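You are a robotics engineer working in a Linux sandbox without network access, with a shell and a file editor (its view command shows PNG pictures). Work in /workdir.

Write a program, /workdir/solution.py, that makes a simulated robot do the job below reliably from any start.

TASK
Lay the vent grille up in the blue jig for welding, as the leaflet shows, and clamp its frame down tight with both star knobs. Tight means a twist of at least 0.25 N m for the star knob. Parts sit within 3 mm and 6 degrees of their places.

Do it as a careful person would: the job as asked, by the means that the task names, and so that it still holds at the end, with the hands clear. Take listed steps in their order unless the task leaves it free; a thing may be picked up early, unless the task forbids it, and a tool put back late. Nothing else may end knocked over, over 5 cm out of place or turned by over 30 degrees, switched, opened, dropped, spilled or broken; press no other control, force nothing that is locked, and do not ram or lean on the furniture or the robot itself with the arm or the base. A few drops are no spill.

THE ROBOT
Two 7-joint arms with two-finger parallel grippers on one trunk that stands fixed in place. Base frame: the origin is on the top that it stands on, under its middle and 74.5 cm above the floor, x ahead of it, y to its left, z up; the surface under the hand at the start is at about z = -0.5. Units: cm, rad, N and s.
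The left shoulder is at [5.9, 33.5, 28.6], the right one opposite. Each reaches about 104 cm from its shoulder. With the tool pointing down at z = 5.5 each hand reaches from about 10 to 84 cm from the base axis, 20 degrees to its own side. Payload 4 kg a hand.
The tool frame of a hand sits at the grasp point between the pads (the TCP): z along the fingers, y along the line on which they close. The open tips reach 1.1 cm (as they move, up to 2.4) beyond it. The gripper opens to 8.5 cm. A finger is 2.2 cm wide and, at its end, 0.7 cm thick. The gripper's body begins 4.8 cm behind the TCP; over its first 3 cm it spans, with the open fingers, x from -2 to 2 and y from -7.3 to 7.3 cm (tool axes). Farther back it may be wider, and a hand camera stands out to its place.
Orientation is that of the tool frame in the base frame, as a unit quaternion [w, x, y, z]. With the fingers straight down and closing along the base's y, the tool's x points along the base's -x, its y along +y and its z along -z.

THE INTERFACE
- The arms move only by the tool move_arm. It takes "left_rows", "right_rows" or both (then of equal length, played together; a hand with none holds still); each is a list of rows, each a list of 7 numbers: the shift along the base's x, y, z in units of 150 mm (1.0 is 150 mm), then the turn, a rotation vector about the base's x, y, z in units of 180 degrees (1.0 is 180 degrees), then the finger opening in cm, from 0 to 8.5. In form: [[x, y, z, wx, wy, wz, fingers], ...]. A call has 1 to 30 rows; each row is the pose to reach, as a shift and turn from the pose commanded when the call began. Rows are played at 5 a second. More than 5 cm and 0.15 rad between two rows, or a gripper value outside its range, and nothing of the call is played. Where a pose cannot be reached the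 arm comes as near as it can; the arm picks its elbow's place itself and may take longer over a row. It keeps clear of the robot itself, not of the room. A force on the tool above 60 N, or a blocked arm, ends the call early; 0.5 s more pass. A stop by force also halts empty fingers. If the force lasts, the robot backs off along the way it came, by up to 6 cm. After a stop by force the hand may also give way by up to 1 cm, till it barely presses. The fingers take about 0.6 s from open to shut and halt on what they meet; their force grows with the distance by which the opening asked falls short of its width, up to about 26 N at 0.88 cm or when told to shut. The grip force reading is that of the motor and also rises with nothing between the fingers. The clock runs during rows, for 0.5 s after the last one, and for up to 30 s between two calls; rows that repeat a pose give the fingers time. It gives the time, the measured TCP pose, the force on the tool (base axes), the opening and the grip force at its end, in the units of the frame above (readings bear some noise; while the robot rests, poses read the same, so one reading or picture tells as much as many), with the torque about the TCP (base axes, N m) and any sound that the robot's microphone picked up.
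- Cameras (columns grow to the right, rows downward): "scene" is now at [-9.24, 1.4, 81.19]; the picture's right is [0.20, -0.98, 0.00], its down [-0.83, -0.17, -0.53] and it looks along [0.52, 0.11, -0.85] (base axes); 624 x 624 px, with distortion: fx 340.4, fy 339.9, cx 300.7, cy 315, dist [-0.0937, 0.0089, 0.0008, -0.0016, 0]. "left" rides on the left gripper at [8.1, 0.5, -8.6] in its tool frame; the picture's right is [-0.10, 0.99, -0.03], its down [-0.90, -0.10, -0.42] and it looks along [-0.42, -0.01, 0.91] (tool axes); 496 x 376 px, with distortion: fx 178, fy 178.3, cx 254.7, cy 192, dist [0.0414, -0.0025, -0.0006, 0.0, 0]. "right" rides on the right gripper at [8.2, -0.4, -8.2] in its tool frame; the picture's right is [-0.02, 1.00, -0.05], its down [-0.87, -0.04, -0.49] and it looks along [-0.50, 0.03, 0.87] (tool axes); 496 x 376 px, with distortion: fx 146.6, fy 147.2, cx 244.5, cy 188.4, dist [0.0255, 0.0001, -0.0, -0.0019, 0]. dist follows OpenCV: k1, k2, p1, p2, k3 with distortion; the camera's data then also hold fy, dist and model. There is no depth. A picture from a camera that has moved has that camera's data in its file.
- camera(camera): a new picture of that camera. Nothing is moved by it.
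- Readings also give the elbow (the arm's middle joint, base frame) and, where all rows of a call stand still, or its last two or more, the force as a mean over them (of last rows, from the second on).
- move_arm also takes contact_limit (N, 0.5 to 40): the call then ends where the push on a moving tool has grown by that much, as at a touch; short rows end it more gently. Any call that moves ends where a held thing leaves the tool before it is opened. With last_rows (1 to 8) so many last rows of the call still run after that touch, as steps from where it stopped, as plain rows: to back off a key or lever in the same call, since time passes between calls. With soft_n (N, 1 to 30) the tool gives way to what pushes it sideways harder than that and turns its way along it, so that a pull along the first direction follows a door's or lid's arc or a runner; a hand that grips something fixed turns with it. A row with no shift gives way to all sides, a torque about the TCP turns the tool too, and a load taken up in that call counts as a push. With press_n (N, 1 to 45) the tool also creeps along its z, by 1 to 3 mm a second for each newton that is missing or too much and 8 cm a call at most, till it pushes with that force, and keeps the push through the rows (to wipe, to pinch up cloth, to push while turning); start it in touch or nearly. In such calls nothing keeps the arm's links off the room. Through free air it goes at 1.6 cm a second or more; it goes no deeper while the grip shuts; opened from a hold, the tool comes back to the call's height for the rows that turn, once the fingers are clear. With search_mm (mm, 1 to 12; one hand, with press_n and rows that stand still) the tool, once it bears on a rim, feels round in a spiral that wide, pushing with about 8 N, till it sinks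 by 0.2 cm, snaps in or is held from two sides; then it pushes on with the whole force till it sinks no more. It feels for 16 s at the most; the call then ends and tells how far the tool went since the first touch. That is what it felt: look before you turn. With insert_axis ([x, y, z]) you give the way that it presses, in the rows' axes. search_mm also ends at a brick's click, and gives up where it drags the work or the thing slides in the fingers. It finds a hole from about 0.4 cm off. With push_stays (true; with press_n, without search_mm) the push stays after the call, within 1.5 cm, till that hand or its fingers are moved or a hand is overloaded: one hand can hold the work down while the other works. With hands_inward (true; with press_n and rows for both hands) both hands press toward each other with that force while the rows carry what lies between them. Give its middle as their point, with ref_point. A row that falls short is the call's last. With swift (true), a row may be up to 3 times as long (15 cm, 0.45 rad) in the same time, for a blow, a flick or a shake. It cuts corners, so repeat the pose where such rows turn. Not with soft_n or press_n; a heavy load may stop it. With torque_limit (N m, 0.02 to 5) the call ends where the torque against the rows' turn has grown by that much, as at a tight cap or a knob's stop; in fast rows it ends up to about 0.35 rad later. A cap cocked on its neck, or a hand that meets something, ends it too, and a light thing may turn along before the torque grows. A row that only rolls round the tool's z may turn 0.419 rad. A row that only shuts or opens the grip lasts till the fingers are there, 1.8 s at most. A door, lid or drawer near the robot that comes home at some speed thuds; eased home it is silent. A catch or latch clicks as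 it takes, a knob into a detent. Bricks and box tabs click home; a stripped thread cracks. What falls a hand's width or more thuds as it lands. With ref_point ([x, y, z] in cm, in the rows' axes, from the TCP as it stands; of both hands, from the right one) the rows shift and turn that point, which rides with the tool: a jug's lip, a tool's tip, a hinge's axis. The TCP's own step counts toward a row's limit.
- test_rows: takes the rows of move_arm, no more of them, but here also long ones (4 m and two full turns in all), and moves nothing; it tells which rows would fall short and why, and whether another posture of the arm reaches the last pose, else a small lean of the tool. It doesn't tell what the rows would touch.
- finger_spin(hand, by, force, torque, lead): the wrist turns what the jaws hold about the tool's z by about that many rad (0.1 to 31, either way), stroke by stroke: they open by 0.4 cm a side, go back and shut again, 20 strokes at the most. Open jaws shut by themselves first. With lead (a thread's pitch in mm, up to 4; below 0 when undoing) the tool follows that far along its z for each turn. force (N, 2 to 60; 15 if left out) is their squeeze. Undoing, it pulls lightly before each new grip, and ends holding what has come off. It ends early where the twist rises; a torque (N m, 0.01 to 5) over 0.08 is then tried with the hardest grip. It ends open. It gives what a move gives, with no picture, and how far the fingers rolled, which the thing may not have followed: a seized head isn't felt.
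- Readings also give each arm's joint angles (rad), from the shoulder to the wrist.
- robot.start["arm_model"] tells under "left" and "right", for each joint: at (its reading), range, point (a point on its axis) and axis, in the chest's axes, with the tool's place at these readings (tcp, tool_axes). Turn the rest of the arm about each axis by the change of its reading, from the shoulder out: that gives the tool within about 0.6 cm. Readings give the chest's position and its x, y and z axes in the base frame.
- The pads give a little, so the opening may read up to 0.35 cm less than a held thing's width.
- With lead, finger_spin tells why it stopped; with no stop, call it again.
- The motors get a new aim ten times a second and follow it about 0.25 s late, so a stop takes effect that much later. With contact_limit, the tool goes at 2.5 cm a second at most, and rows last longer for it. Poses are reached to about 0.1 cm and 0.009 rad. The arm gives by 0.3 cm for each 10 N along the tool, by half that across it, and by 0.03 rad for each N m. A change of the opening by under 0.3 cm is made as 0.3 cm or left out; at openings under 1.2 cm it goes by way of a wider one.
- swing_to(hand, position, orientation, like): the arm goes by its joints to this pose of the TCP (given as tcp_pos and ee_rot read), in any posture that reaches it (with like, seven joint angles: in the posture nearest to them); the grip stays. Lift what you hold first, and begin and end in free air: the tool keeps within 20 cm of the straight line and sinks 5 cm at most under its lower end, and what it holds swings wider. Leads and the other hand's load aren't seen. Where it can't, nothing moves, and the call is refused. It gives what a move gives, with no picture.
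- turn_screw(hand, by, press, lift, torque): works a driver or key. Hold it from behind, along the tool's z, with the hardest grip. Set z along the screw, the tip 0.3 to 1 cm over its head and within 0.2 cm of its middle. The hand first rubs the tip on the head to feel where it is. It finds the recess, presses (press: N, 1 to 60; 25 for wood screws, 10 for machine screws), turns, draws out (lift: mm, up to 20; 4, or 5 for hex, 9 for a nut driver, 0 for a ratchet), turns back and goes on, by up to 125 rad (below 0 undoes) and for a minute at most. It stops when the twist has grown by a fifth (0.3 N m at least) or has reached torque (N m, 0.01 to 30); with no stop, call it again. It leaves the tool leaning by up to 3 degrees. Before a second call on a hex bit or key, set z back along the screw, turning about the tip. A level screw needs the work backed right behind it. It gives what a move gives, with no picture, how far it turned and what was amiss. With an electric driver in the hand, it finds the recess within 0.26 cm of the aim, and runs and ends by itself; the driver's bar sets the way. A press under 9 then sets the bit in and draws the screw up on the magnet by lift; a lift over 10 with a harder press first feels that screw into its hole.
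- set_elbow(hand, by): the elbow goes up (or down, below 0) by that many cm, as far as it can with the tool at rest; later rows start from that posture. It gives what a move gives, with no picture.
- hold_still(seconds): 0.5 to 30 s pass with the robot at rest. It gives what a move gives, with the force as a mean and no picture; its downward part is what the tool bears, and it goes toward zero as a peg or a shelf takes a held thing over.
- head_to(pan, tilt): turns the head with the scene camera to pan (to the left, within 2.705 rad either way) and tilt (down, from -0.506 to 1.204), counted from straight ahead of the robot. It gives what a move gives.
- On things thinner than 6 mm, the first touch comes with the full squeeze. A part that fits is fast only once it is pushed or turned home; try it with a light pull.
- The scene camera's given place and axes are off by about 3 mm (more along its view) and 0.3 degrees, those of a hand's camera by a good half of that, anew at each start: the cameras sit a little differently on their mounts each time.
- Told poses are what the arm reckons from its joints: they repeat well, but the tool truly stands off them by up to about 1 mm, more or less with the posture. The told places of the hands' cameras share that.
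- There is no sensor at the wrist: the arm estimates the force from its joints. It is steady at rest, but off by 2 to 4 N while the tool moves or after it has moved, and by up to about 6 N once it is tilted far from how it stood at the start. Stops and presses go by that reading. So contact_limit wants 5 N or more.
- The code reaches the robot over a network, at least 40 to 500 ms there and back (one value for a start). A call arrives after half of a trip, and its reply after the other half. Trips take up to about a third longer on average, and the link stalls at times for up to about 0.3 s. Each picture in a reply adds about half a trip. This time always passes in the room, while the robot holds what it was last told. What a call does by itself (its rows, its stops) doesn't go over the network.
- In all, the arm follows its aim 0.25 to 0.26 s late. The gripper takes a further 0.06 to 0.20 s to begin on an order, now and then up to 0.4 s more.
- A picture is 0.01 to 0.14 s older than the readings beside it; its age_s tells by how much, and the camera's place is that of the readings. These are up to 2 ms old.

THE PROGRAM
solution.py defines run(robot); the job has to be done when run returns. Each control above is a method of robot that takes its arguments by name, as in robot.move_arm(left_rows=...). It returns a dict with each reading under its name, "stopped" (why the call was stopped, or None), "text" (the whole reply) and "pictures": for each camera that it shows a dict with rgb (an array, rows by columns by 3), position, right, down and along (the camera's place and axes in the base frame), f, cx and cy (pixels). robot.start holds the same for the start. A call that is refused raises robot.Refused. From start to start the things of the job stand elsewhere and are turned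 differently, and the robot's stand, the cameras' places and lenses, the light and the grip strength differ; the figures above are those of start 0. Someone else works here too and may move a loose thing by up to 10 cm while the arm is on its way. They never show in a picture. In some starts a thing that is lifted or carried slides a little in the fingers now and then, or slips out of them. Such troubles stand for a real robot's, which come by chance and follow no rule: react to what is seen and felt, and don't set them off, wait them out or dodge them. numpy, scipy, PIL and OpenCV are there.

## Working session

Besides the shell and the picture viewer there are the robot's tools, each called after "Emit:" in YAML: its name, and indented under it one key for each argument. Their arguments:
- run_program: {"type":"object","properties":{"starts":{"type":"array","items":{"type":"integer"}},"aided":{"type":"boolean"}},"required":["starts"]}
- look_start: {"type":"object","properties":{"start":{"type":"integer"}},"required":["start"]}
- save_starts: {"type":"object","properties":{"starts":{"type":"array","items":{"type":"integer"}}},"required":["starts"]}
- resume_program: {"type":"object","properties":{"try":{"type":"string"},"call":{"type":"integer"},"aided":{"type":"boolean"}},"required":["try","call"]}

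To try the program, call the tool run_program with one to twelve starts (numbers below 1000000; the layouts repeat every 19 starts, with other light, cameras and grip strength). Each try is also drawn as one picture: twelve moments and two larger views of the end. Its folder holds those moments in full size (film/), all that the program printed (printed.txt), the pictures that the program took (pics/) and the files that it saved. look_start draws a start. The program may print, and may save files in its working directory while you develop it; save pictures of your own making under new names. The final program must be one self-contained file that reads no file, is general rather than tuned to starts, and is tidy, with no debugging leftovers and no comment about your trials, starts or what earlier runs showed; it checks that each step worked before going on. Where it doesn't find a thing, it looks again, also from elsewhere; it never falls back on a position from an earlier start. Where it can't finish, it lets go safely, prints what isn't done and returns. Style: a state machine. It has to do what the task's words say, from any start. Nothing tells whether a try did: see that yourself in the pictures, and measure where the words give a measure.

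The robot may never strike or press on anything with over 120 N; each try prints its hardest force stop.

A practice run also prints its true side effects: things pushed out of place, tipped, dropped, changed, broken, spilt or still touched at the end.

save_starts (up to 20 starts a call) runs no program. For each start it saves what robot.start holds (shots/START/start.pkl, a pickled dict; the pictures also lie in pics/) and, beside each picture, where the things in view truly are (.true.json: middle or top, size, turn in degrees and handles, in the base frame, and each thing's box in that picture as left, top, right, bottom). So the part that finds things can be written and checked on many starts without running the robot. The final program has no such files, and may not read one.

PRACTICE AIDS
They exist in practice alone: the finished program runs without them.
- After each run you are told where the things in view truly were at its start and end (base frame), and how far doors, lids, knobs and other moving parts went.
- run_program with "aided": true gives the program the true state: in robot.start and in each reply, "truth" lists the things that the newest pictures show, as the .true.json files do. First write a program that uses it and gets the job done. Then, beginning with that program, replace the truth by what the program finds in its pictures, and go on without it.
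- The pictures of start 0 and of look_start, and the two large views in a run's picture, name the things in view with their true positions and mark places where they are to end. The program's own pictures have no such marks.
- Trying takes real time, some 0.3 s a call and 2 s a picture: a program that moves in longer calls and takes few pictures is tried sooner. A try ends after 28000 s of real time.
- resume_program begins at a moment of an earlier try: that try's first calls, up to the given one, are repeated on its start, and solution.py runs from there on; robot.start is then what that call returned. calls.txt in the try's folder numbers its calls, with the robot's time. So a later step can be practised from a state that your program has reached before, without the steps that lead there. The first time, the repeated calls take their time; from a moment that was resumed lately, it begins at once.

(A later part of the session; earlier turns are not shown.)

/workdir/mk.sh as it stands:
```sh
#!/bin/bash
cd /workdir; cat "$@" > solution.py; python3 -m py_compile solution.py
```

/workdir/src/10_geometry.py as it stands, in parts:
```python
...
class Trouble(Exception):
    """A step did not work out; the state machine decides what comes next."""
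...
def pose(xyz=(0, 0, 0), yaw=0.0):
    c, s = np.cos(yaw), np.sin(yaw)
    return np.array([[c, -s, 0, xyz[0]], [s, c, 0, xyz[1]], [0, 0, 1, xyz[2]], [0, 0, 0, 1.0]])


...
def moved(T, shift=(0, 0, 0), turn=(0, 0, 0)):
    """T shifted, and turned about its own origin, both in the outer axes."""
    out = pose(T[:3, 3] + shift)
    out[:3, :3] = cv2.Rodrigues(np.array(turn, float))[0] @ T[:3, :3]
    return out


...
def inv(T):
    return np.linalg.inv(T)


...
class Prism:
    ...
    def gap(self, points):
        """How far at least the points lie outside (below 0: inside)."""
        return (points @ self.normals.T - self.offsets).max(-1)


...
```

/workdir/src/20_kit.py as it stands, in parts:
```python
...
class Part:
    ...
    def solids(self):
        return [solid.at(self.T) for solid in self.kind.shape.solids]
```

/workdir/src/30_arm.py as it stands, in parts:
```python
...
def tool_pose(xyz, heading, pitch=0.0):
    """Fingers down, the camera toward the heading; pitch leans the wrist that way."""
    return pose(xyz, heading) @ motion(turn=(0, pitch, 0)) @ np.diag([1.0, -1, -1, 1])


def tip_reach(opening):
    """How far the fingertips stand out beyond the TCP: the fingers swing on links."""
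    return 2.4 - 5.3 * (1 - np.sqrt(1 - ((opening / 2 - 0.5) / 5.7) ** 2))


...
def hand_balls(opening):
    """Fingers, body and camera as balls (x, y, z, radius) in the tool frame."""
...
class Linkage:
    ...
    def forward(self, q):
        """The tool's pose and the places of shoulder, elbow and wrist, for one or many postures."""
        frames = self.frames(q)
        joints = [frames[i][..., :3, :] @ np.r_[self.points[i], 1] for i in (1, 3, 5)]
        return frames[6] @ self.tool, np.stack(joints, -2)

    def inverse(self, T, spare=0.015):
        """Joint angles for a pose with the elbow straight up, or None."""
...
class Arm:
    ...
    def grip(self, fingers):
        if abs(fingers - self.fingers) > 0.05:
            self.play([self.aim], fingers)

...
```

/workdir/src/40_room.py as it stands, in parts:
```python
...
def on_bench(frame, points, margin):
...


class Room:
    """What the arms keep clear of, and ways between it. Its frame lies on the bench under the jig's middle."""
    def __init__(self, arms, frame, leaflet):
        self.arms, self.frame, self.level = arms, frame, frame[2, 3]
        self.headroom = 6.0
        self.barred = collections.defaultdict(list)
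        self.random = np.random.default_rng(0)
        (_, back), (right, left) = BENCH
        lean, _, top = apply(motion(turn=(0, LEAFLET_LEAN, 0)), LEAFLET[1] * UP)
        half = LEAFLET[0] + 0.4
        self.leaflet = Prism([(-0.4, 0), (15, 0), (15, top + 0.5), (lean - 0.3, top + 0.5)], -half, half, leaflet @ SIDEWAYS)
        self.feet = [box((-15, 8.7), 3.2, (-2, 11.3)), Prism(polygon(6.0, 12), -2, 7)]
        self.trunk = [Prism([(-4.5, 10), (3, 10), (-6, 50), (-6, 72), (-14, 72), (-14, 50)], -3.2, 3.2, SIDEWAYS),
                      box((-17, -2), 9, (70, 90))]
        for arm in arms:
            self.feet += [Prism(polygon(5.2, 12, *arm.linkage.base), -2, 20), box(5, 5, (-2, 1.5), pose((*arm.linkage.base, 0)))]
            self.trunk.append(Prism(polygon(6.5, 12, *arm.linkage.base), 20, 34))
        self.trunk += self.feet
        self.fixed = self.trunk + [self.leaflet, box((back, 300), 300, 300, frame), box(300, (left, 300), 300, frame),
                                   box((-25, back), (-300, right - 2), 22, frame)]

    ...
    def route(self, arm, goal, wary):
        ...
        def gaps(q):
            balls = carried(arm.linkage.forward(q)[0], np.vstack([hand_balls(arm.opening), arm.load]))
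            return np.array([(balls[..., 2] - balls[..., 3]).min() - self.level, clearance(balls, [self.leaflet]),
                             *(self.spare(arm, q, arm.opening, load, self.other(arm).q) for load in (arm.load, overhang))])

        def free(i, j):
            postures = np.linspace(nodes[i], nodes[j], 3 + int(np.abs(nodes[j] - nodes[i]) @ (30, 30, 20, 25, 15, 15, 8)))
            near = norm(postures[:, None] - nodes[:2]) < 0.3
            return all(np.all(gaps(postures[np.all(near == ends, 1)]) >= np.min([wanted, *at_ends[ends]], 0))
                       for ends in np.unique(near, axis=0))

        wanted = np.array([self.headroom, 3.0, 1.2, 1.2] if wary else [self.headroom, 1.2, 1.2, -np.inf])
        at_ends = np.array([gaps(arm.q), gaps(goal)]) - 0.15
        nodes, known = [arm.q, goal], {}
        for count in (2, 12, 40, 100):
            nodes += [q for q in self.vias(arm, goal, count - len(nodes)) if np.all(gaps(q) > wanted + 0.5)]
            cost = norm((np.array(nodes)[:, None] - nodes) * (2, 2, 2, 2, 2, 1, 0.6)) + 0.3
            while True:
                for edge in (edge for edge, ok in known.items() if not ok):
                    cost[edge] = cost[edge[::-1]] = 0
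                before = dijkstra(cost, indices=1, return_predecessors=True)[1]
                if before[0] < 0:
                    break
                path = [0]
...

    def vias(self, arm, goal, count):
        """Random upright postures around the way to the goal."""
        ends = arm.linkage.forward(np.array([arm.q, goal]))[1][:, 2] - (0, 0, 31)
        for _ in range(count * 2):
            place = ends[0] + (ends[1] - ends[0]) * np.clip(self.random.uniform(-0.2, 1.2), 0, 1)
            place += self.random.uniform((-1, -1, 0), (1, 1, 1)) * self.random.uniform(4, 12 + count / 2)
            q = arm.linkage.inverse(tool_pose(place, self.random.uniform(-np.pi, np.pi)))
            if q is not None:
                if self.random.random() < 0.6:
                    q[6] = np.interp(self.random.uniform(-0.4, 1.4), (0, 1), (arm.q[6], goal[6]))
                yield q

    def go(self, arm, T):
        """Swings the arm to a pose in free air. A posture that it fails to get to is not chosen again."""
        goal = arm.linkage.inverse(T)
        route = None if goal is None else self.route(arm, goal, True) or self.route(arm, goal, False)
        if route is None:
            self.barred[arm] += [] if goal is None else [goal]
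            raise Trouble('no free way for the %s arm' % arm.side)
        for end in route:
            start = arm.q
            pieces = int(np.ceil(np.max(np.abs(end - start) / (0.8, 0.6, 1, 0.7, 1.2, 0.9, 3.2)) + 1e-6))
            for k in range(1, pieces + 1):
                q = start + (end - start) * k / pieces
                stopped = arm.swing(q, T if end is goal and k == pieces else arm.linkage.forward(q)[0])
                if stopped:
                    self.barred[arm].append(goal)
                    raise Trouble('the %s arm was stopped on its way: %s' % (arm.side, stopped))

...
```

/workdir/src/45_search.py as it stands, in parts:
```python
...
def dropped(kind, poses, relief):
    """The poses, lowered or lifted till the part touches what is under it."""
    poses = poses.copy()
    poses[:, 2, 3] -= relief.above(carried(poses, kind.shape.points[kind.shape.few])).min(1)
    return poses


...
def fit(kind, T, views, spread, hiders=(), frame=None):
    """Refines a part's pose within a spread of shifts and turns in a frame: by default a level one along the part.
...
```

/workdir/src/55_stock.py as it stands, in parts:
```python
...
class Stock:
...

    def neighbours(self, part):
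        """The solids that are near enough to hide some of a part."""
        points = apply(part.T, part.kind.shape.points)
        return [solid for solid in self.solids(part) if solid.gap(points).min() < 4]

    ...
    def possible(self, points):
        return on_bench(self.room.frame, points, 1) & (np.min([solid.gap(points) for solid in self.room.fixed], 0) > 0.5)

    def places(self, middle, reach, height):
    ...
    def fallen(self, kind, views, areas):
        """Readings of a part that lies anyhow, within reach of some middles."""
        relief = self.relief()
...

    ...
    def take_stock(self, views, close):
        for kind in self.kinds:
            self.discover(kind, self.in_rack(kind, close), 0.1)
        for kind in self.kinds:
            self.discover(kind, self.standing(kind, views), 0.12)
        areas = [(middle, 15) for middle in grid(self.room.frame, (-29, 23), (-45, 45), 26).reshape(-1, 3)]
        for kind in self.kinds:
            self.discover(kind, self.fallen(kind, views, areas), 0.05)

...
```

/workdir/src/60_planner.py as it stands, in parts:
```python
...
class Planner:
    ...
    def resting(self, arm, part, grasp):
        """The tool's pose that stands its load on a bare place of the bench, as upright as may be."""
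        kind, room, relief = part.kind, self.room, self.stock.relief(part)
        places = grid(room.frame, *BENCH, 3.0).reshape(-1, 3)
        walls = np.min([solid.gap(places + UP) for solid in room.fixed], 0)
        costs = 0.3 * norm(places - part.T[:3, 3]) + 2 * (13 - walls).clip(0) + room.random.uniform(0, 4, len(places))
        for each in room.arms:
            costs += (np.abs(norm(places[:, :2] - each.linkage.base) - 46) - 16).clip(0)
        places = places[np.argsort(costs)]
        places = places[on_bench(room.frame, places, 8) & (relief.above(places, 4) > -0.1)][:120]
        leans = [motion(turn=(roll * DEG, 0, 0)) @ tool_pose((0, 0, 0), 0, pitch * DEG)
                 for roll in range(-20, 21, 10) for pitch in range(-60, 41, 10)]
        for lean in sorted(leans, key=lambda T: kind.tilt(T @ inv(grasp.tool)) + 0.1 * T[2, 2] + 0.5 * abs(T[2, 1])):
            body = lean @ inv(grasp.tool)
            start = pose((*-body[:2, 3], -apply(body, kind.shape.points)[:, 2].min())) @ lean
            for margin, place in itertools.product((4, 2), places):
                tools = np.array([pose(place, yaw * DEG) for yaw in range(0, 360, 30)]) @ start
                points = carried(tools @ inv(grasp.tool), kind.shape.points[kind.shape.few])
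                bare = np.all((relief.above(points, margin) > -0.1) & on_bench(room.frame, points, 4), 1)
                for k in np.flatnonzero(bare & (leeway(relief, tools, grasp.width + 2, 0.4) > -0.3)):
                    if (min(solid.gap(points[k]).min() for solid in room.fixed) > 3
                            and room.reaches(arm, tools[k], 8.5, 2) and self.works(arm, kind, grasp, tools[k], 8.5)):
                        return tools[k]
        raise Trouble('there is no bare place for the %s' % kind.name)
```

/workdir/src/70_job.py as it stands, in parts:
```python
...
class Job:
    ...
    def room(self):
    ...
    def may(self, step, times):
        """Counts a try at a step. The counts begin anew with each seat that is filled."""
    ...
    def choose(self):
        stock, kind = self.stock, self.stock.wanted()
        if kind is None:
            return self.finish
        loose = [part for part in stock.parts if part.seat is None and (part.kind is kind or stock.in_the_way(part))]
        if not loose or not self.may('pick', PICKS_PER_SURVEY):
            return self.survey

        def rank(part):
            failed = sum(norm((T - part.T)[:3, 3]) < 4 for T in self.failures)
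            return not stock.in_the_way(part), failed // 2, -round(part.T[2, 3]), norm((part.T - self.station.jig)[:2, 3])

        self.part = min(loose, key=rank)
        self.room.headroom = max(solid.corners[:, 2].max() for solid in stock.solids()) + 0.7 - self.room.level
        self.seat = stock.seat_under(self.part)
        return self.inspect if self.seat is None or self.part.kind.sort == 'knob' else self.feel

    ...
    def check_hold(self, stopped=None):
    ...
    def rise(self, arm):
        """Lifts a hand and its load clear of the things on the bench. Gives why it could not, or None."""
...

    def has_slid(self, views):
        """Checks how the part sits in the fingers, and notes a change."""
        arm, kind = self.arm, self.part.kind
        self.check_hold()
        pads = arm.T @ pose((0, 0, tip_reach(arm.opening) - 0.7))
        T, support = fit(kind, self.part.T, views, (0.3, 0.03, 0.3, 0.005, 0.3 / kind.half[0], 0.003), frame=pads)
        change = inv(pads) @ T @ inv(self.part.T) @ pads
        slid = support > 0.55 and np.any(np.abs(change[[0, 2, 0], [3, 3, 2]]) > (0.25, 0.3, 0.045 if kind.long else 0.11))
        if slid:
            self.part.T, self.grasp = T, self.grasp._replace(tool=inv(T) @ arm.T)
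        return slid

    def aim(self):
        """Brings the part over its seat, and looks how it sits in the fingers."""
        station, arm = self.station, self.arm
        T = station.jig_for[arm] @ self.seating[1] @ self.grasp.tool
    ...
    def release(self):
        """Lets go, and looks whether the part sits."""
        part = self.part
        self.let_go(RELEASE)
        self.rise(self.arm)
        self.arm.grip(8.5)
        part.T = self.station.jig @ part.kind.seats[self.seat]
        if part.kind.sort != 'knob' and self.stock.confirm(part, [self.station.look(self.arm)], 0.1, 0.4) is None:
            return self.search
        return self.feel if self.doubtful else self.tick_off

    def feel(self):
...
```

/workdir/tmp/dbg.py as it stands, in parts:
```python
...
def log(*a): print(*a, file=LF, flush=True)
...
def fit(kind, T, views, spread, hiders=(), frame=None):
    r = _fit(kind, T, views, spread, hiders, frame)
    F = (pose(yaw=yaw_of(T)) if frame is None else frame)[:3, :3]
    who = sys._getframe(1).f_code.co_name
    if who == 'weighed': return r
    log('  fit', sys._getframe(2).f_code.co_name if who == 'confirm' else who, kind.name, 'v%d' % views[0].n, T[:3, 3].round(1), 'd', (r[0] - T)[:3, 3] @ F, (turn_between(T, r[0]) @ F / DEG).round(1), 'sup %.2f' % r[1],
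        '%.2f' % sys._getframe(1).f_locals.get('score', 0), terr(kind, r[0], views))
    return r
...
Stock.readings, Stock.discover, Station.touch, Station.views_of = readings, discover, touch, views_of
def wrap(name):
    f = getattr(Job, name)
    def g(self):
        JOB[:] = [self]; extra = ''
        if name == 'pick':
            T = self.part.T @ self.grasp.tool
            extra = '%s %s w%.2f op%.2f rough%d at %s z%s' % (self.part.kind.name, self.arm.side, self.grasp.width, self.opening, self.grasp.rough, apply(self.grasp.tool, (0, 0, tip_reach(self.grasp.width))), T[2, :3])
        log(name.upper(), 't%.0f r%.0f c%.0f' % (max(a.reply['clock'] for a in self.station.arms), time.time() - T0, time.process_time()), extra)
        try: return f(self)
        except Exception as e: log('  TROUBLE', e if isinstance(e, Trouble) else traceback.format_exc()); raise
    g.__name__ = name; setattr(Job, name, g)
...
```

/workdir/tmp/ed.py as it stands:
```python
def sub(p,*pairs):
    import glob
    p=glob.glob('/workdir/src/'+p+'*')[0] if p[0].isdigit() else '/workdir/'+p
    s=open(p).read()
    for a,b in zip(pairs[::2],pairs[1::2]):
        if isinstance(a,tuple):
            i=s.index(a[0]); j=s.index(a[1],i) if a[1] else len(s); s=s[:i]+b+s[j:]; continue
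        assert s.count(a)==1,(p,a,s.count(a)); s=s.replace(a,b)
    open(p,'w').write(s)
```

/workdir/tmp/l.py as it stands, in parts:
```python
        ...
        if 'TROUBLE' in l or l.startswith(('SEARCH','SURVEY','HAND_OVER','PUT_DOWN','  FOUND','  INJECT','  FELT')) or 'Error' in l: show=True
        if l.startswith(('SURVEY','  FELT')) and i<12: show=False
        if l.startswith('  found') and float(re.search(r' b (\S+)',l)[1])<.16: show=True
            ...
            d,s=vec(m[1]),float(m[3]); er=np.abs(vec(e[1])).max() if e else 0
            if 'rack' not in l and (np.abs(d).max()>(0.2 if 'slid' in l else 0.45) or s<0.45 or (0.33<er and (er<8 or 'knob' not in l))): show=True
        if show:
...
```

```bash
cd /workdir/tmp && python3 - <<'E'
from ed import *
sub('40', ('    def vias','    def go'), '''    def vias(self, arm, goal, count):
        """Random postures: upright ones around the way to the goal, and some beside its two ends."""
        random = self.random
        tools, joints = arm.linkage.forward(np.array([arm.q, goal]))
        start, end = joints[:, 2] - (0, 0, 31)
        for k in range(count * 2):
            aside = random.uniform((-1, -1, 0), (1, 1, 1)) * random.uniform(4, 12 + count / 2)
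            upright = tool_pose(start + (end - start) * np.clip(random.uniform(-0.2, 1.2), 0, 1), random.uniform(-np.pi, np.pi))
            q = arm.linkage.inverse(moved(upright if k % 3 else tools[k % 2], aside))
            if q is not None:
                if k % 3 and random.random() < 0.6:
                    q[6] = np.interp(random.uniform(-0.4, 1.4), (0, 1), (arm.q[6], goal[6]))
                yield q

''','[self.headroom, 1.2, 1.2, -np.inf]','[self.headroom, 1.2, 0.9, -np.inf]')
sub('70', ('    def has_slid','    def aim'), '''    def has_slid(self, views):
        """Checks how the part sits in the fingers, and notes a clear change."""
        arm, kind = self.arm, self.part.kind
        self.check_hold()
        pads = arm.T @ pose((0, 0, tip_reach(arm.opening) - 0.7))
        (_, as_taken), (T, support) = (fit(kind, self.part.T, views, (slip, 0.03, slip, 0.005, slip / kind.half[0], 0.003), frame=pads)
                                       for slip in (0.05, 0.3))
        if max(as_taken, support) < 0.5 and self.may('doubt the hold', 2):
            raise Trouble('the %s does not sit in the fingers as it should' % kind.name)
        slid = support > max(0.6, as_taken + 0.25)
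        if slid:
            self.part.T, self.grasp = T, self.grasp._replace(tool=inv(T) @ arm.T)
        return slid

''')
E
export OMP_NUM_THREADS=1 OPENBLAS_NUM_THREADS=1; (timeout 560 python3 r.py "range(0,19,2)" & timeout 560 python3 r.py "range(1,19,2)"; wait) | tr '\n' ';'; echo; grep -n -B6 -A2 "left the tool" ../runs/012_start2/log.txt | cut -c1-200 | head -30; sed -n 395,450p ../runs/012_start9/log.txt | cut -c1-170 | grep -v "FOUND no.*0.00"
```

```text
0 [57. 67.  2.] ;1 [57. 81.  5.] ;2 [58. 78.  4.] ;3 [57. 67.  2.] ;5 [59. 68.  2.] ;4 [58. 80.  4.] ;7 [55. 71.  3.] ;6 [59. 71.  2.] ;8 [59. 71.  2.] ;9 [58. 83. 12.] ;10 [58. 65.  2.] ;11 [58. 71.  2.] ;13 [56. 68.  2.] ;left [1.67  0.657 0.    1.928 0.946 0.061 2.111] [  1.699 -24.544   8.396] 1.1051546411140336 1.1051546411140336 32.130003725190036 7.160999584630797 5.434020618556701;left [ 1.666  0.787  0.     1.607 -0.732  0.84  -1.14 ] [-14.492 -17.948   8.421] 3.351428099120251 1.9024704747645353 40.83176907999535 7.186406921769869 5.434020618556701;left [1.67  0.657 0.    1.928 0.946 0.061 2.111] [  1.699 -24.544   8.396] 1.1051546411140336 1.1051546411140336 30.68021714772281 8.175915384272157 7.110652920962199;left [-1.307 -0.3    0.     1.55   0.     1.891 -0.001] [10.678 49.781 47.722] 5.1434195431883865 5.1434195431883865 70.821288170538 47.51626809456272 7.110652920962199;left [1.67  0.657 0.    1.928 0.946 0.061 2.111] [  1.699 -24.544   8.396] 1.1051546411140336 1.1051546411140336 30.68021714772281 8.175915384272157 7.110652920962199;left [-1.307 -0.3    0.     1.55   0.     1.891 -0.001] [10.678 49.781 47.722] 5.1434195431883865 5.1434195431883865 70.821288170538 47.51626809456272 7.110652920962199;12 [54. 74. 13.] knob:approach unwary(8s) knob:put NONE(2s) none knob:inspect NONE(3s) knob:inspect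 NONE(3s) knob:inspect unwary(2s);15 [59. 70.  2.] ;14 [56. 71.  3.] ;17 [58. 72.  3.] ;16 [57. 72.  3.] ;18 [57. 73.  3.] ;
329-  spin [38.36 11.83  7.52] [-0.04  0.78 -0.95  1.99  0.86  0.86  2.24] [-1.4 -0.4  1.9] [-0.06, -0.32, 0.03] ['fingers rolled: 6.999', 'strokes: 3']
330-  spin [38.38 11.87  7.36] [ 0.36  0.57 -0.31  2.01  0.3   0.62  0.35] [-0.2 -0.5  1.7] [-0.06, -0.1, -0.04] ['fingers rolled: 6.999', 'strokes: 4']
331-  spin [38.32 11.84  7.24] [ 0.01  0.73 -0.86  2.    0.81  0.8   1.93] [-0.4 -1.1  0.2] [0.11, -0.21, 0.14] ['fingers rolled: 5.62', 'strokes: 4', 'stopped: the twist at the wrist rose to the torq
332-  spin [38.34 11.86  7.21] [ 0.    0.74 -0.86  2.    0.81  0.79  1.95] [-0.5  0.2  2. ] [-0.17, -0.11, -0.02] ['fingers rolled: 0.017', 'strokes: 2', 'stopped: the twist at the wrist rose to the t
333-RELEASE t1519 r1262 c76 
334-FEEL t1523 r1264 c76 
335:  TROUBLE the left arm was stopped on its way: stopped (left hand): the held thing left the tool; the commanded pose is now the measured one
336-RECOVER t1530 r1271 c76 
337-SEARCH t1530 r1271 c76 
INSERT t1613 r1392 c164 
  play insert [0.03 0.01 0.08] F [-0.  1.  2.] M [-0.11 -0.11  0.  ] op 2.55 
RELEASE t1618 r1397 c164 
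  fit release clamp v149 [28.9 36.5  2.7] d [-0.02  0.04  0.  ] [ 0.   0.  -0.1] sup 0.94 0.00 err [0.07 0.17 0.03] tilt 0/0
TICK_OFF t1622 r1401 c164 
CHOOSE t1622 r1401 c164 
INSPECT t1622 r1401 c164 
  fit inspect knob v150 [ 52.7 -12.8   0.3] d [ 0.1  -0.04  0.  ] [0.  0.  0.6] sup 0.92 0.00 err [0.08 0.08 0.04] tilt 0/0
APPROACH t1636 r1410 c164 
  fit approach knob v151 [ 52.8 -12.8   0.3] d [-0.02 -0.05  0.  ] [0.  0.  0.4] sup 0.98 0.00 err [0.06 0.02 0.04] tilt 0/0
  fit approach knob v150 [ 52.8 -12.8   0.3] d [-0.   -0.02  0.  ] [0.  0.  0.2] sup 0.96 0.00 err [0.07 0.05 0.04] tilt 0/0
PICK t1639 r1412 c164 knob right w3.84 op5.84 rough0 at [0.   0.   0.17] z[ 0.  0. -1.]
  fit pick knob v152 [ 52.8 -12.8   0.3] d [-0.01 -0.04  0.  ] [ 0.   0.  -0.4] sup 0.96 0.00 err [0.06 0.01 0.04] tilt 0/0
  play take [ 0.02 -0.02  0.01] F [0. 0. 1.] M [ 0.08 -0.03  0.12] op 3.85 
CARRY t1651 r1420 c164 
AIM t1651 r1420 c165 
  fit has_slid knob v153 [28.   1.4  6.8] d [-0.46  0.    0.27] [  0. -26.   0.] sup 0.89 0.00 err [-0.42  0.1  -0.24] tilt 26/0
CARRY t1655 r1426 c165 
PUT_DOWN t1655 r1426 c165 
  play put_down [0.01 0.06 0.28] F [-1. -2.  1.] M [ 0.41 -0.16  0.27] op 3.85 stopped in row 17 (right hand): the force on the tool change
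SEARCH t1674 r1441 c165 
  views v155-157
  FOUND knob v155 [ 45.4 -15.1   0.5] b 0.41 err [ 0.1  -0.03 -0.08] tilt 57/57
CHOOSE t1706 r1481 c180 
INSPECT t1706 r1481 c180 
  fit inspect knob v158 [ 45.4 -15.1   0.5] d [0.02 0.02 0.  ] [ 0.  -0.   0.2] sup 0.94 0.00 err [ 0.12 -0.01 -0.08] tilt 57/57
APPROACH t1721 r1489 c181 
  fit approach knob v159 [ 45.4 -15.1   0.5] d [-0.03 -0.    0.  ] [-0.   0.   0.1] sup 0.82 0.00 err [ 0.09 -0.01 -0.08] tilt 57/57
  fit approach knob v158 [ 45.4 -15.1   0.5] d [-0.01 -0.01  0.  ] [-0. -0.  0.] sup 0.89 0.00 err [ 0.11 -0.02 -0.08] tilt 57/57
PICK t1727 r1493 c181 knob right w3.84 op5.84 rough1 at [-0.03  0.05  0.61] z[-0.36  0.42 -0.83]
  fit pick knob v160 [ 45.4 -15.1   0.5] d [ 0.08 -0.1   0.  ] [ 0.   0.  -1.2] sup 0.90 0.00 err [ 0.19 -0.11 -0.08] tilt 57/57
  play take [-0.03 -0.    0.01] F [-1. -0.  1.] M [ 0.12 -0.13 -0.09] op 3.85 
CARRY t1740 r1502 c181 
PUT_DOWN t1740 r1502 c181 
  play put_down [-0.03  0.02  0.48] F [ 0. -0.  1.] M [ 0.12 -0.2   0.02] op 3.85 stopped in row 17 (right hand): the force on the tool change
SEARCH t1760 r1519 c182 
  views v161-161
  FOUND knob v161 [ 40.  -11.8   0.5] b 0.30 err [-0.87 -3.6   0.22] tilt 57/0
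CHOOSE t1760 r1543 c199 
INSPECT t1760 r1543 c199 
  fit inspect knob v162 [ 40.  -11.8   0.5] d [ 0.49 -0.29  0.  ] [-0.   0.   2.8] sup 0.17 0.00 err [-0.57 -3.87  0.22] tilt 57/0
SEARCH t1789 r1553 c200 
  views v163-165
  FOUND knob v163 [ 42.6 -14.3   0.3] b 0.32 err [-0.02  0.16  0.04] tilt 0/0
CHOOSE t1806 r1580 c210 
INSPECT t1806 r1580 c210 
  fit inspect knob v166 [ 57.3 -21.4   0.3] d [0.03 0.06 0.  ] [ 0.   0.  -1.3] sup 1.01 0.00 err [ 6.48 14.96  0.04] tilt 0/0
APPROACH t1833 r1598 c212 
  fit approach knob v167 [ 57.4 -21.4   0.3] d [-0.08  0.01  0.  ] [ 0.  0. -0.] sup 0.92 0.00 err [ 6.39 14.97  0.04] tilt 0/0
  fit approach knob v166 [ 57.4 -21.4   0.3] d [-0.03  0.    0.  ] [0.  0.  0.1] sup 0.94 0.00 err [ 6.46 14.96  0.04] tilt 0/0
PICK t1850 r1609 c213 knob right w3.84 op5.84 rough0 at [ 0.07  0.12 -0.07] z[-0.17  0.   -0.98]
  fit pick knob v168 [ 57.4 -21.4   0.3] d [-0.04 -0.01  0.  ] [ 0.   0.  -0.2] sup 0.96 0.00 err [ 6.38 14.97  0.04] tilt 0/0
  play take [ 0.01  0.04 -0.03] F [-0. -0.  0.] M [ 0.08 -0.14 -0.05] op 3.85 
CARRY t1861 r1618 c213 
PUT_DOWN t1861 r1618 c213 
  play put_down [-0.06  0.01  0.46] F [-2.  1.  1.] M [-0.08 -0.32 -0.01] op 3.85 stopped in row 17 (right hand): the force on the tool change
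```

```bash
cd /workdir/tmp && python3 - <<'E'
from ed import *
sub('40', '[self.headroom, 1.2, 0.9, -np.inf]','[self.headroom, 1.2, 0.4, -np.inf]',
'''        self.barred = collections.defaultdict(list)
''','''        self.barred, self.trail = collections.defaultdict(list), collections.defaultdict(list)
''','''        """Random postures: upright ones around the way to the goal, and some beside its two ends."""
''','''        """Random postures, upright around the way to the goal or beside its two ends, and those that the arm came by."""
        yield from self.trail[arm][-2:-2 - count // 10:-1]
''','''        for end in route:
''','''        self.trail[arm] += route
        for end in route:
''','> wanted + 0.5)]','> wanted + 0.3)]')
sub('70','slip / kind.half[0], 0.003), frame=pads)\n                                       for slip in (0.05, 0.3))','slip / lever, 0.003), frame=pads)\n                                       for slip in (0.05, 0.3))',
'pads = arm.T @ pose((0, 0, tip_reach(arm.opening) - 0.7))','pads, lever = arm.T @ pose((0, 0, tip_reach(arm.opening) - 0.7)), max(kind.half[0], 5)')
E
python3 r.py "[12]"; grep -n "PICK.*knob" ../runs/012_start12/log.txt; grep -n "swing\|spin" ../runs/012_start2/calls.txt | sed -n '/spin/,$p' | head -20; sed -n 450,500p ../runs/012_start9/log.txt | cut -c1-170 | grep -v "FOUND no.*0.00\|fit appr\|CHOOSE"; grep -n -B3 "left the tool" ../runs/012_start{9,12}/log.txt | cut -c1-200
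```

```text
12 [55. 78. 15.] knob:approach unwary(10s) knob:put unwary(2s)
306:PICK t1002 r909 c71 knob left w3.59 op5.59 rough0 at [ 0.    0.   -0.13] z[ 0.  0. -1.]
335:PICK t1285 r1148 c86 knob left w3.59 op5.59 rough0 at [ 0.    0.   -0.13] z[ 0.  0. -1.]
354:PICK t1368 r1218 c87 knob right w3.59 op5.59 rough0 at [-0.04  0.07  0.58] z[-0.64  0.   -0.77]
369:PICK t1434 r1273 c98 knob right w3.59 op5.59 rough0 at [ 0.    0.   -0.13] z[ 0.  0. -1.]
492:492 1328.5 s finger_spin
493:493 1362.4 s finger_spin
494:494 1397.5 s finger_spin
495:495 1430.9 s finger_spin
496:496 1476.0 s finger_spin
497:497 1507.3 s finger_spin
498:498 1519.2 s finger_spin
503:503 1529.7 s swing_to
504:504 1532.5 s swing_to
505:505 1538.1 s swing_to
508:508 1546.2 s swing_to
509:509 1552.2 s swing_to
511:511 1558.8 s swing_to
513:513 1578.3 s swing_to
515:515 1582.5 s swing_to
522:522 1605.7 s finger_spin
523:523 1618.0 s finger_spin
528:528 1626.9 s swing_to
529:529 1629.8 s swing_to
530:530 1631.9 s swing_to
  play put_down [-0.06  0.01  0.46] F [-2.  1.  1.] M [-0.08 -0.32 -0.01] op 3.85 stopped in row 17 (right hand): the force on the tool change
SEARCH t1880 r1635 c213 
  views v169-171
  fit search knob v169 [ 42.6 -14.3   0.3] d [-0.02 -0.02  0.  ] [0.  0.  0.1] sup 0.93 0.00 err [-0.05  0.13  0.04] tilt 0/0
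  FOUND knob v169 [ 48.4 -20.5   0.3] b 0.24 err [-8.08 -2.2   0.04] tilt 0/0
INSPECT t1907 r1672 c227 
  fit inspect knob v172 [ 48.4 -20.5   0.3] d [-0.08 -0.01  0.  ] [0.  0.  0.6] sup 1.00 0.00 err [-8.18 -2.13  0.04] tilt 0/0
APPROACH t1928 r1685 c227 
PICK t1931 r1687 c227 knob right w3.84 op5.84 rough0 at [ 0.    0.   -0.08] z[ 0. -0. -1.]
  fit pick knob v174 [ 48.5 -20.6   0.3] d [-0.01  0.02  0.  ] [-0.  -0.  -0.1] sup 0.90 0.00 err [-8.2  -2.05  0.04] tilt 0/0
  play take [-0.01 -0.02  0.  ] F [-0.  0.  1.] M [-0.08 -0.17  0.07] op 3.85 
CARRY t1942 r1696 c227 
AIM t1942 r1696 c227 
  fit has_slid knob v175 [28.   1.4  6.8] d [-0.51  0.03  0.32] [  0.  -25.8   0. ] sup 0.90 0.00 err [ -5.58 -20.69   6.19] tilt 26/0
CARRY t1949 r1704 c228 
PUT_DOWN t1949 r1704 c228 
SEARCH t1970 r1723 c228 
  views v177-179
  fit search knob v177 [ 42.6 -14.3   0.3] d [-0.03 -0.02  0.  ] [ 0.  0. -1.] sup 0.94 0.00 err [-0.05  0.14  0.04] tilt 0/0
  FOUND knob v177 [ 39.9 -23.9   0.5] b 0.37 err [7.2  6.63 0.22] tilt 57/0
INSPECT t2002 r1756 c241 
  fit inspect knob v180 [ 39.9 -23.9   0.5] d [-0.    0.06  0.  ] [ 0.   0.  -0.1] sup 0.94 0.00 err [7.18 6.7  0.22] tilt 57/0
APPROACH t2027 r1771 c242 
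PICK t2030 r1773 c242 knob right w3.84 op5.84 rough1 at [ 0.19 -0.    0.49] z[ 0.21 -0.42 -0.88]
  fit pick knob v182 [ 39.9 -23.9   0.5] d [-0.02  0.03  0.  ] [-0.  -0.   1.5] sup 0.69 0.00 err [7.24 6.63 0.22] tilt 57/0
  play take [-0.03 -0.    0.05] F [1. 1. 2.] M [-0.24 -0.12 -0.15] op 3.81 
CARRY t2042 r1781 c243 
PUT_DOWN t2042 r1781 c243 
  play put_down [0.   0.04 0.47] F [-1. -0.  0.] M [ 0.08 -0.25  0.15] op 3.81 stopped in row 17 (right hand): the force on the tool change
SEARCH t2058 r1793 c243 
  views v183-185
  fit search knob v183 [ 42.6 -14.3   0.3] d [-0.05 -0.04  0.  ] [0.  0.  0.2] sup 0.93 0.00 err [-0.07  0.12  0.04] tilt 0/0
  FOUND knob v183 [ 39.5 -23.4   0.3] b 0.29 err [ 8.85 -3.09  0.04] tilt 0/0
INSPECT t2088 r1822 c255 
  fit inspect knob v186 [ 42.6 -14.3   0.3] d [ 0.07 -0.01  0.  ] [0. 0. 1.] sup 0.98 0.00 err [0.04 0.15 0.04] tilt 0/0
APPROACH t2108 r1832 c256 
PICK t2112 r1835 c256 knob right w3.84 op5.84 rough0 at [ 0.    0.   -0.08] z[ 0.  0. -1.]
  fit pick knob v188 [ 42.6 -14.4   0.3] d [-0.04 -0.07  0.  ] [0.  0.  0.5] sup 0.95 0.00 err [-0.03  0.06  0.04] tilt 0/0
  play take [ 0.    0.02 -0.02] F [ 0. -0.  2.] M [ 0.04 -0.2  -0.03] op 3.85 
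CARRY t2124 r1843 c256 
AIM t2124 r1843 c256 
  fit has_slid knob v189 [28.1  1.4  6.8] d [-0.46  0.    0.32] [  0.  -26.4   0. ] sup 0.93 0.00 err [-0.36  0.08 -0.38] tilt 26/0
../runs/012_start9/log.txt-193-PICK t851 r744 c79 short bar left w0.89 op1.39 rough1 at [5.4  0.07 0.39] z[-0.   -0.17 -0.98]
../runs/012_start9/log.txt-194-  fit pick short bar v74 [ 26.5 -13.1   1.3] d [-0.01 -0.    0.  ] [0. 0. 0.] sup 0.77 0.00 err [-0.07  0.06  0.05] tilt 0/0
../runs/012_start9/log.txt-195-  play take [ 0.02  0.04 -0.04] F [ 1. -1. -1.] M [0.16 0.19 0.07] op 0.53 
../runs/012_start9/log.txt:196:  play pick [ 0.03 -0.02 -2.74] F [ 2. -1. -1.] M [ 0.2   0.34 -0.09] op 0.00 stopped in row 4 (left hand): the held thing left the tool; 
../runs/012_start9/log.txt:197:  TROUBLE stopped in row 4 (left hand): the held thing left the tool; the commanded pose is now the measured one
--
../runs/012_start9/log.txt-275-PICK t1174 r1032 c124 ring right w5.99 op7.99 rough0 at [ 0.    0.   -0.12] z[ 0.  0. -1.]
../runs/012_start9/log.txt-276-  fit pick ring v104 [41.4 -7.9  0.1] d [-0.   -0.02  0.  ] [0. 0. 0.] sup 0.92 0.00 err [ 0.13  0.05 -0.02] tilt 0/0
../runs/012_start9/log.txt-277-  play take [-0.01 -0.    0.  ] F [-0.  0.  1.] M [ 0.   -0.09  0.07] op 6.01 
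../runs/012_start9/log.txt:278:  play pick [-0.03 -0.   -3.2 ] F [ 0.  1. -1.] M [-0.06  0.01 -0.03] op 0.00 stopped in row 4 (right hand): the held thing left the tool;
../runs/012_start9/log.txt:279:  TROUBLE stopped in row 4 (right hand): the held thing left the tool; the commanded pose is now the measured one
--
../runs/012_start9/log.txt-324-PICK t1344 r1163 c141 ring left w5.99 op7.99 rough0 at [ 0.    0.   -0.12] z[ 0.  0. -1.]
../runs/012_start9/log.txt-325-  fit pick ring v122 [49.1 68.5  0.1] d [-0.01  0.03  0.  ] [0.  0.  0.8] sup 1.02 0.00 err [ 0.1  -0.08 -0.02] tilt 0/0
../runs/012_start9/log.txt-326-  play take [ 0.01 -0.01  0.03] F [ 1. -0.  1.] M [-0.02  0.18  0.07] op 5.92 
../runs/012_start9/log.txt:327:  play pick [-0.03 -0.04 -0.  ] F [-0. -1.  1.] M [0.22 0.13 0.02] op 0.35 stopped in row 7 (left hand): the held thing left the tool; 
../runs/012_start9/log.txt:328:  TROUBLE stopped in row 7 (left hand): the held thing left the tool; the commanded pose is now the measured one
--
../runs/012_start9/log.txt-581-  spin [28.07  1.42  7.27] [ 1.03  0.58  0.07  1.93 -0.1   0.65 -0.7 ] [-1.1 -0.6 -0.5] [0.2, -0.38, -0.05] ['fingers rolled: 0.017', 'strokes: 2', 'stopped: the twist a
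../runs/012_start9/log.txt-582-RELEASE t2802 r2404 c319 
../runs/012_start9/log.txt-583-FEEL t2804 r2405 c319 
../runs/012_start9/log.txt:584:  TROUBLE the right arm was stopped on its way: stopped (right hand): the held thing left the tool; the commanded pose is now the measured one
--
../runs/012_start12/log.txt-321-  spin [41.88 22.01  6.93] [-0.08  0.6  -0.51  2.05  0.47  0.61  0.99] [2.1 0.7 0.4] [-0.02, 0.21, -0.03] ['fingers rolled: 0.017', 'strokes: 2', 'stopped: the twist at
../runs/012_start12/log.txt-322-RELEASE t1232 r1098 c71 
../runs/012_start12/log.txt-323-FEEL t1235 r1099 c71 
../runs/012_start12/log.txt:324:  TROUBLE the left arm was stopped on its way: stopped (left hand): the held thing left the tool; the commanded pose is now the measured one
```

```bash
cd /workdir/tmp && python3 - <<'E'
from ed import *
sub('55', '''        return on_bench(self.room.frame, points, 1) & (np.min([solid.gap(points) for solid in self.room.fixed], 0) > 0.5)
''','''        free = np.min([solid.gap(points) for solid in self.room.fixed], 0) > 0.5
        return free & on_bench(self.room.frame, points, 1) & (points[..., 2] < self.room.level + 8)
''','''    def neighbours(self, part):''','''    def headroom(self):
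        """How high over the bench a hand passes over everything."""
        return max(solid.corners[:, 2].max() for solid in self.solids()) + 0.7 - self.room.level

    def neighbours(self, part):''','self.fallen(kind, views, areas), 0.05)','self.fallen(kind, views, areas), 0.06)')
sub('70','max(solid.corners[:, 2].max() for solid in stock.solids()) + 0.7 - self.room.level','stock.headroom()',
'''        self.rise(self.arm)
        self.arm.grip(8.5)
        part.T = self.station.jig @ part.kind.seats[self.seat]
''','''        part.T = self.station.jig @ part.kind.seats[self.seat]
        self.room.headroom = self.stock.headroom()
        self.rise(self.arm)
        self.arm.grip(8.5)
''','np.vstack([hand_balls(arm.opening), arm.load])','np.vstack([hand_balls(0), hand_balls(8.5), arm.load])')
sub('60','''            for margin, place in itertools.product((4, 2), places):
''','''            for (longer, margin), place in itertools.product(((1.6, 3), (1, 4), (1, 2)), places):
''','kind.shape.points[kind.shape.few])\n                bare','kind.shape.points[kind.shape.few] * (longer, 1, 1))\n                bare')
sub('tmp/l.py',"        if l.startswith(('SURVEY','  FELT')) and i<12: show=False","        if (l.startswith(('SURVEY','  FELT')) and i<12) or l.endswith('best 0.00') or (l.startswith('  FELT') and abs(float(l[6:]))<.15): show=False",
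"(0.2 if 'slid' in l else 0.45)","0.5","(0.33<er and (er<8 or 'knob' not in l))","(0.4<er and (er<3 or 'knob' not in l))")
sub('tmp/dbg.py',"    if who == 'weighed': return r","    if who == 'weighed' or (who == '<genexpr>' and spread[0] < .1 and r[1] > .6): return r\n    if who == '<genexpr>': who = 'has_slid'",
"def wrap(name):","""_route = Room.route
def route(s, arm, goal, wary):
    r = _route(s, arm, goal, wary)
    if not wary: log('  TROUBLE? unwary', arm.side, r and len(r), arm.q, goal)
    return r
Room.route = route
def wrap(name):""")
E
cd .. && ./mk.sh src/* tmp/dbg.py tmp/inj.py && python3 -c "import solution"
```

```text
(no output)
```

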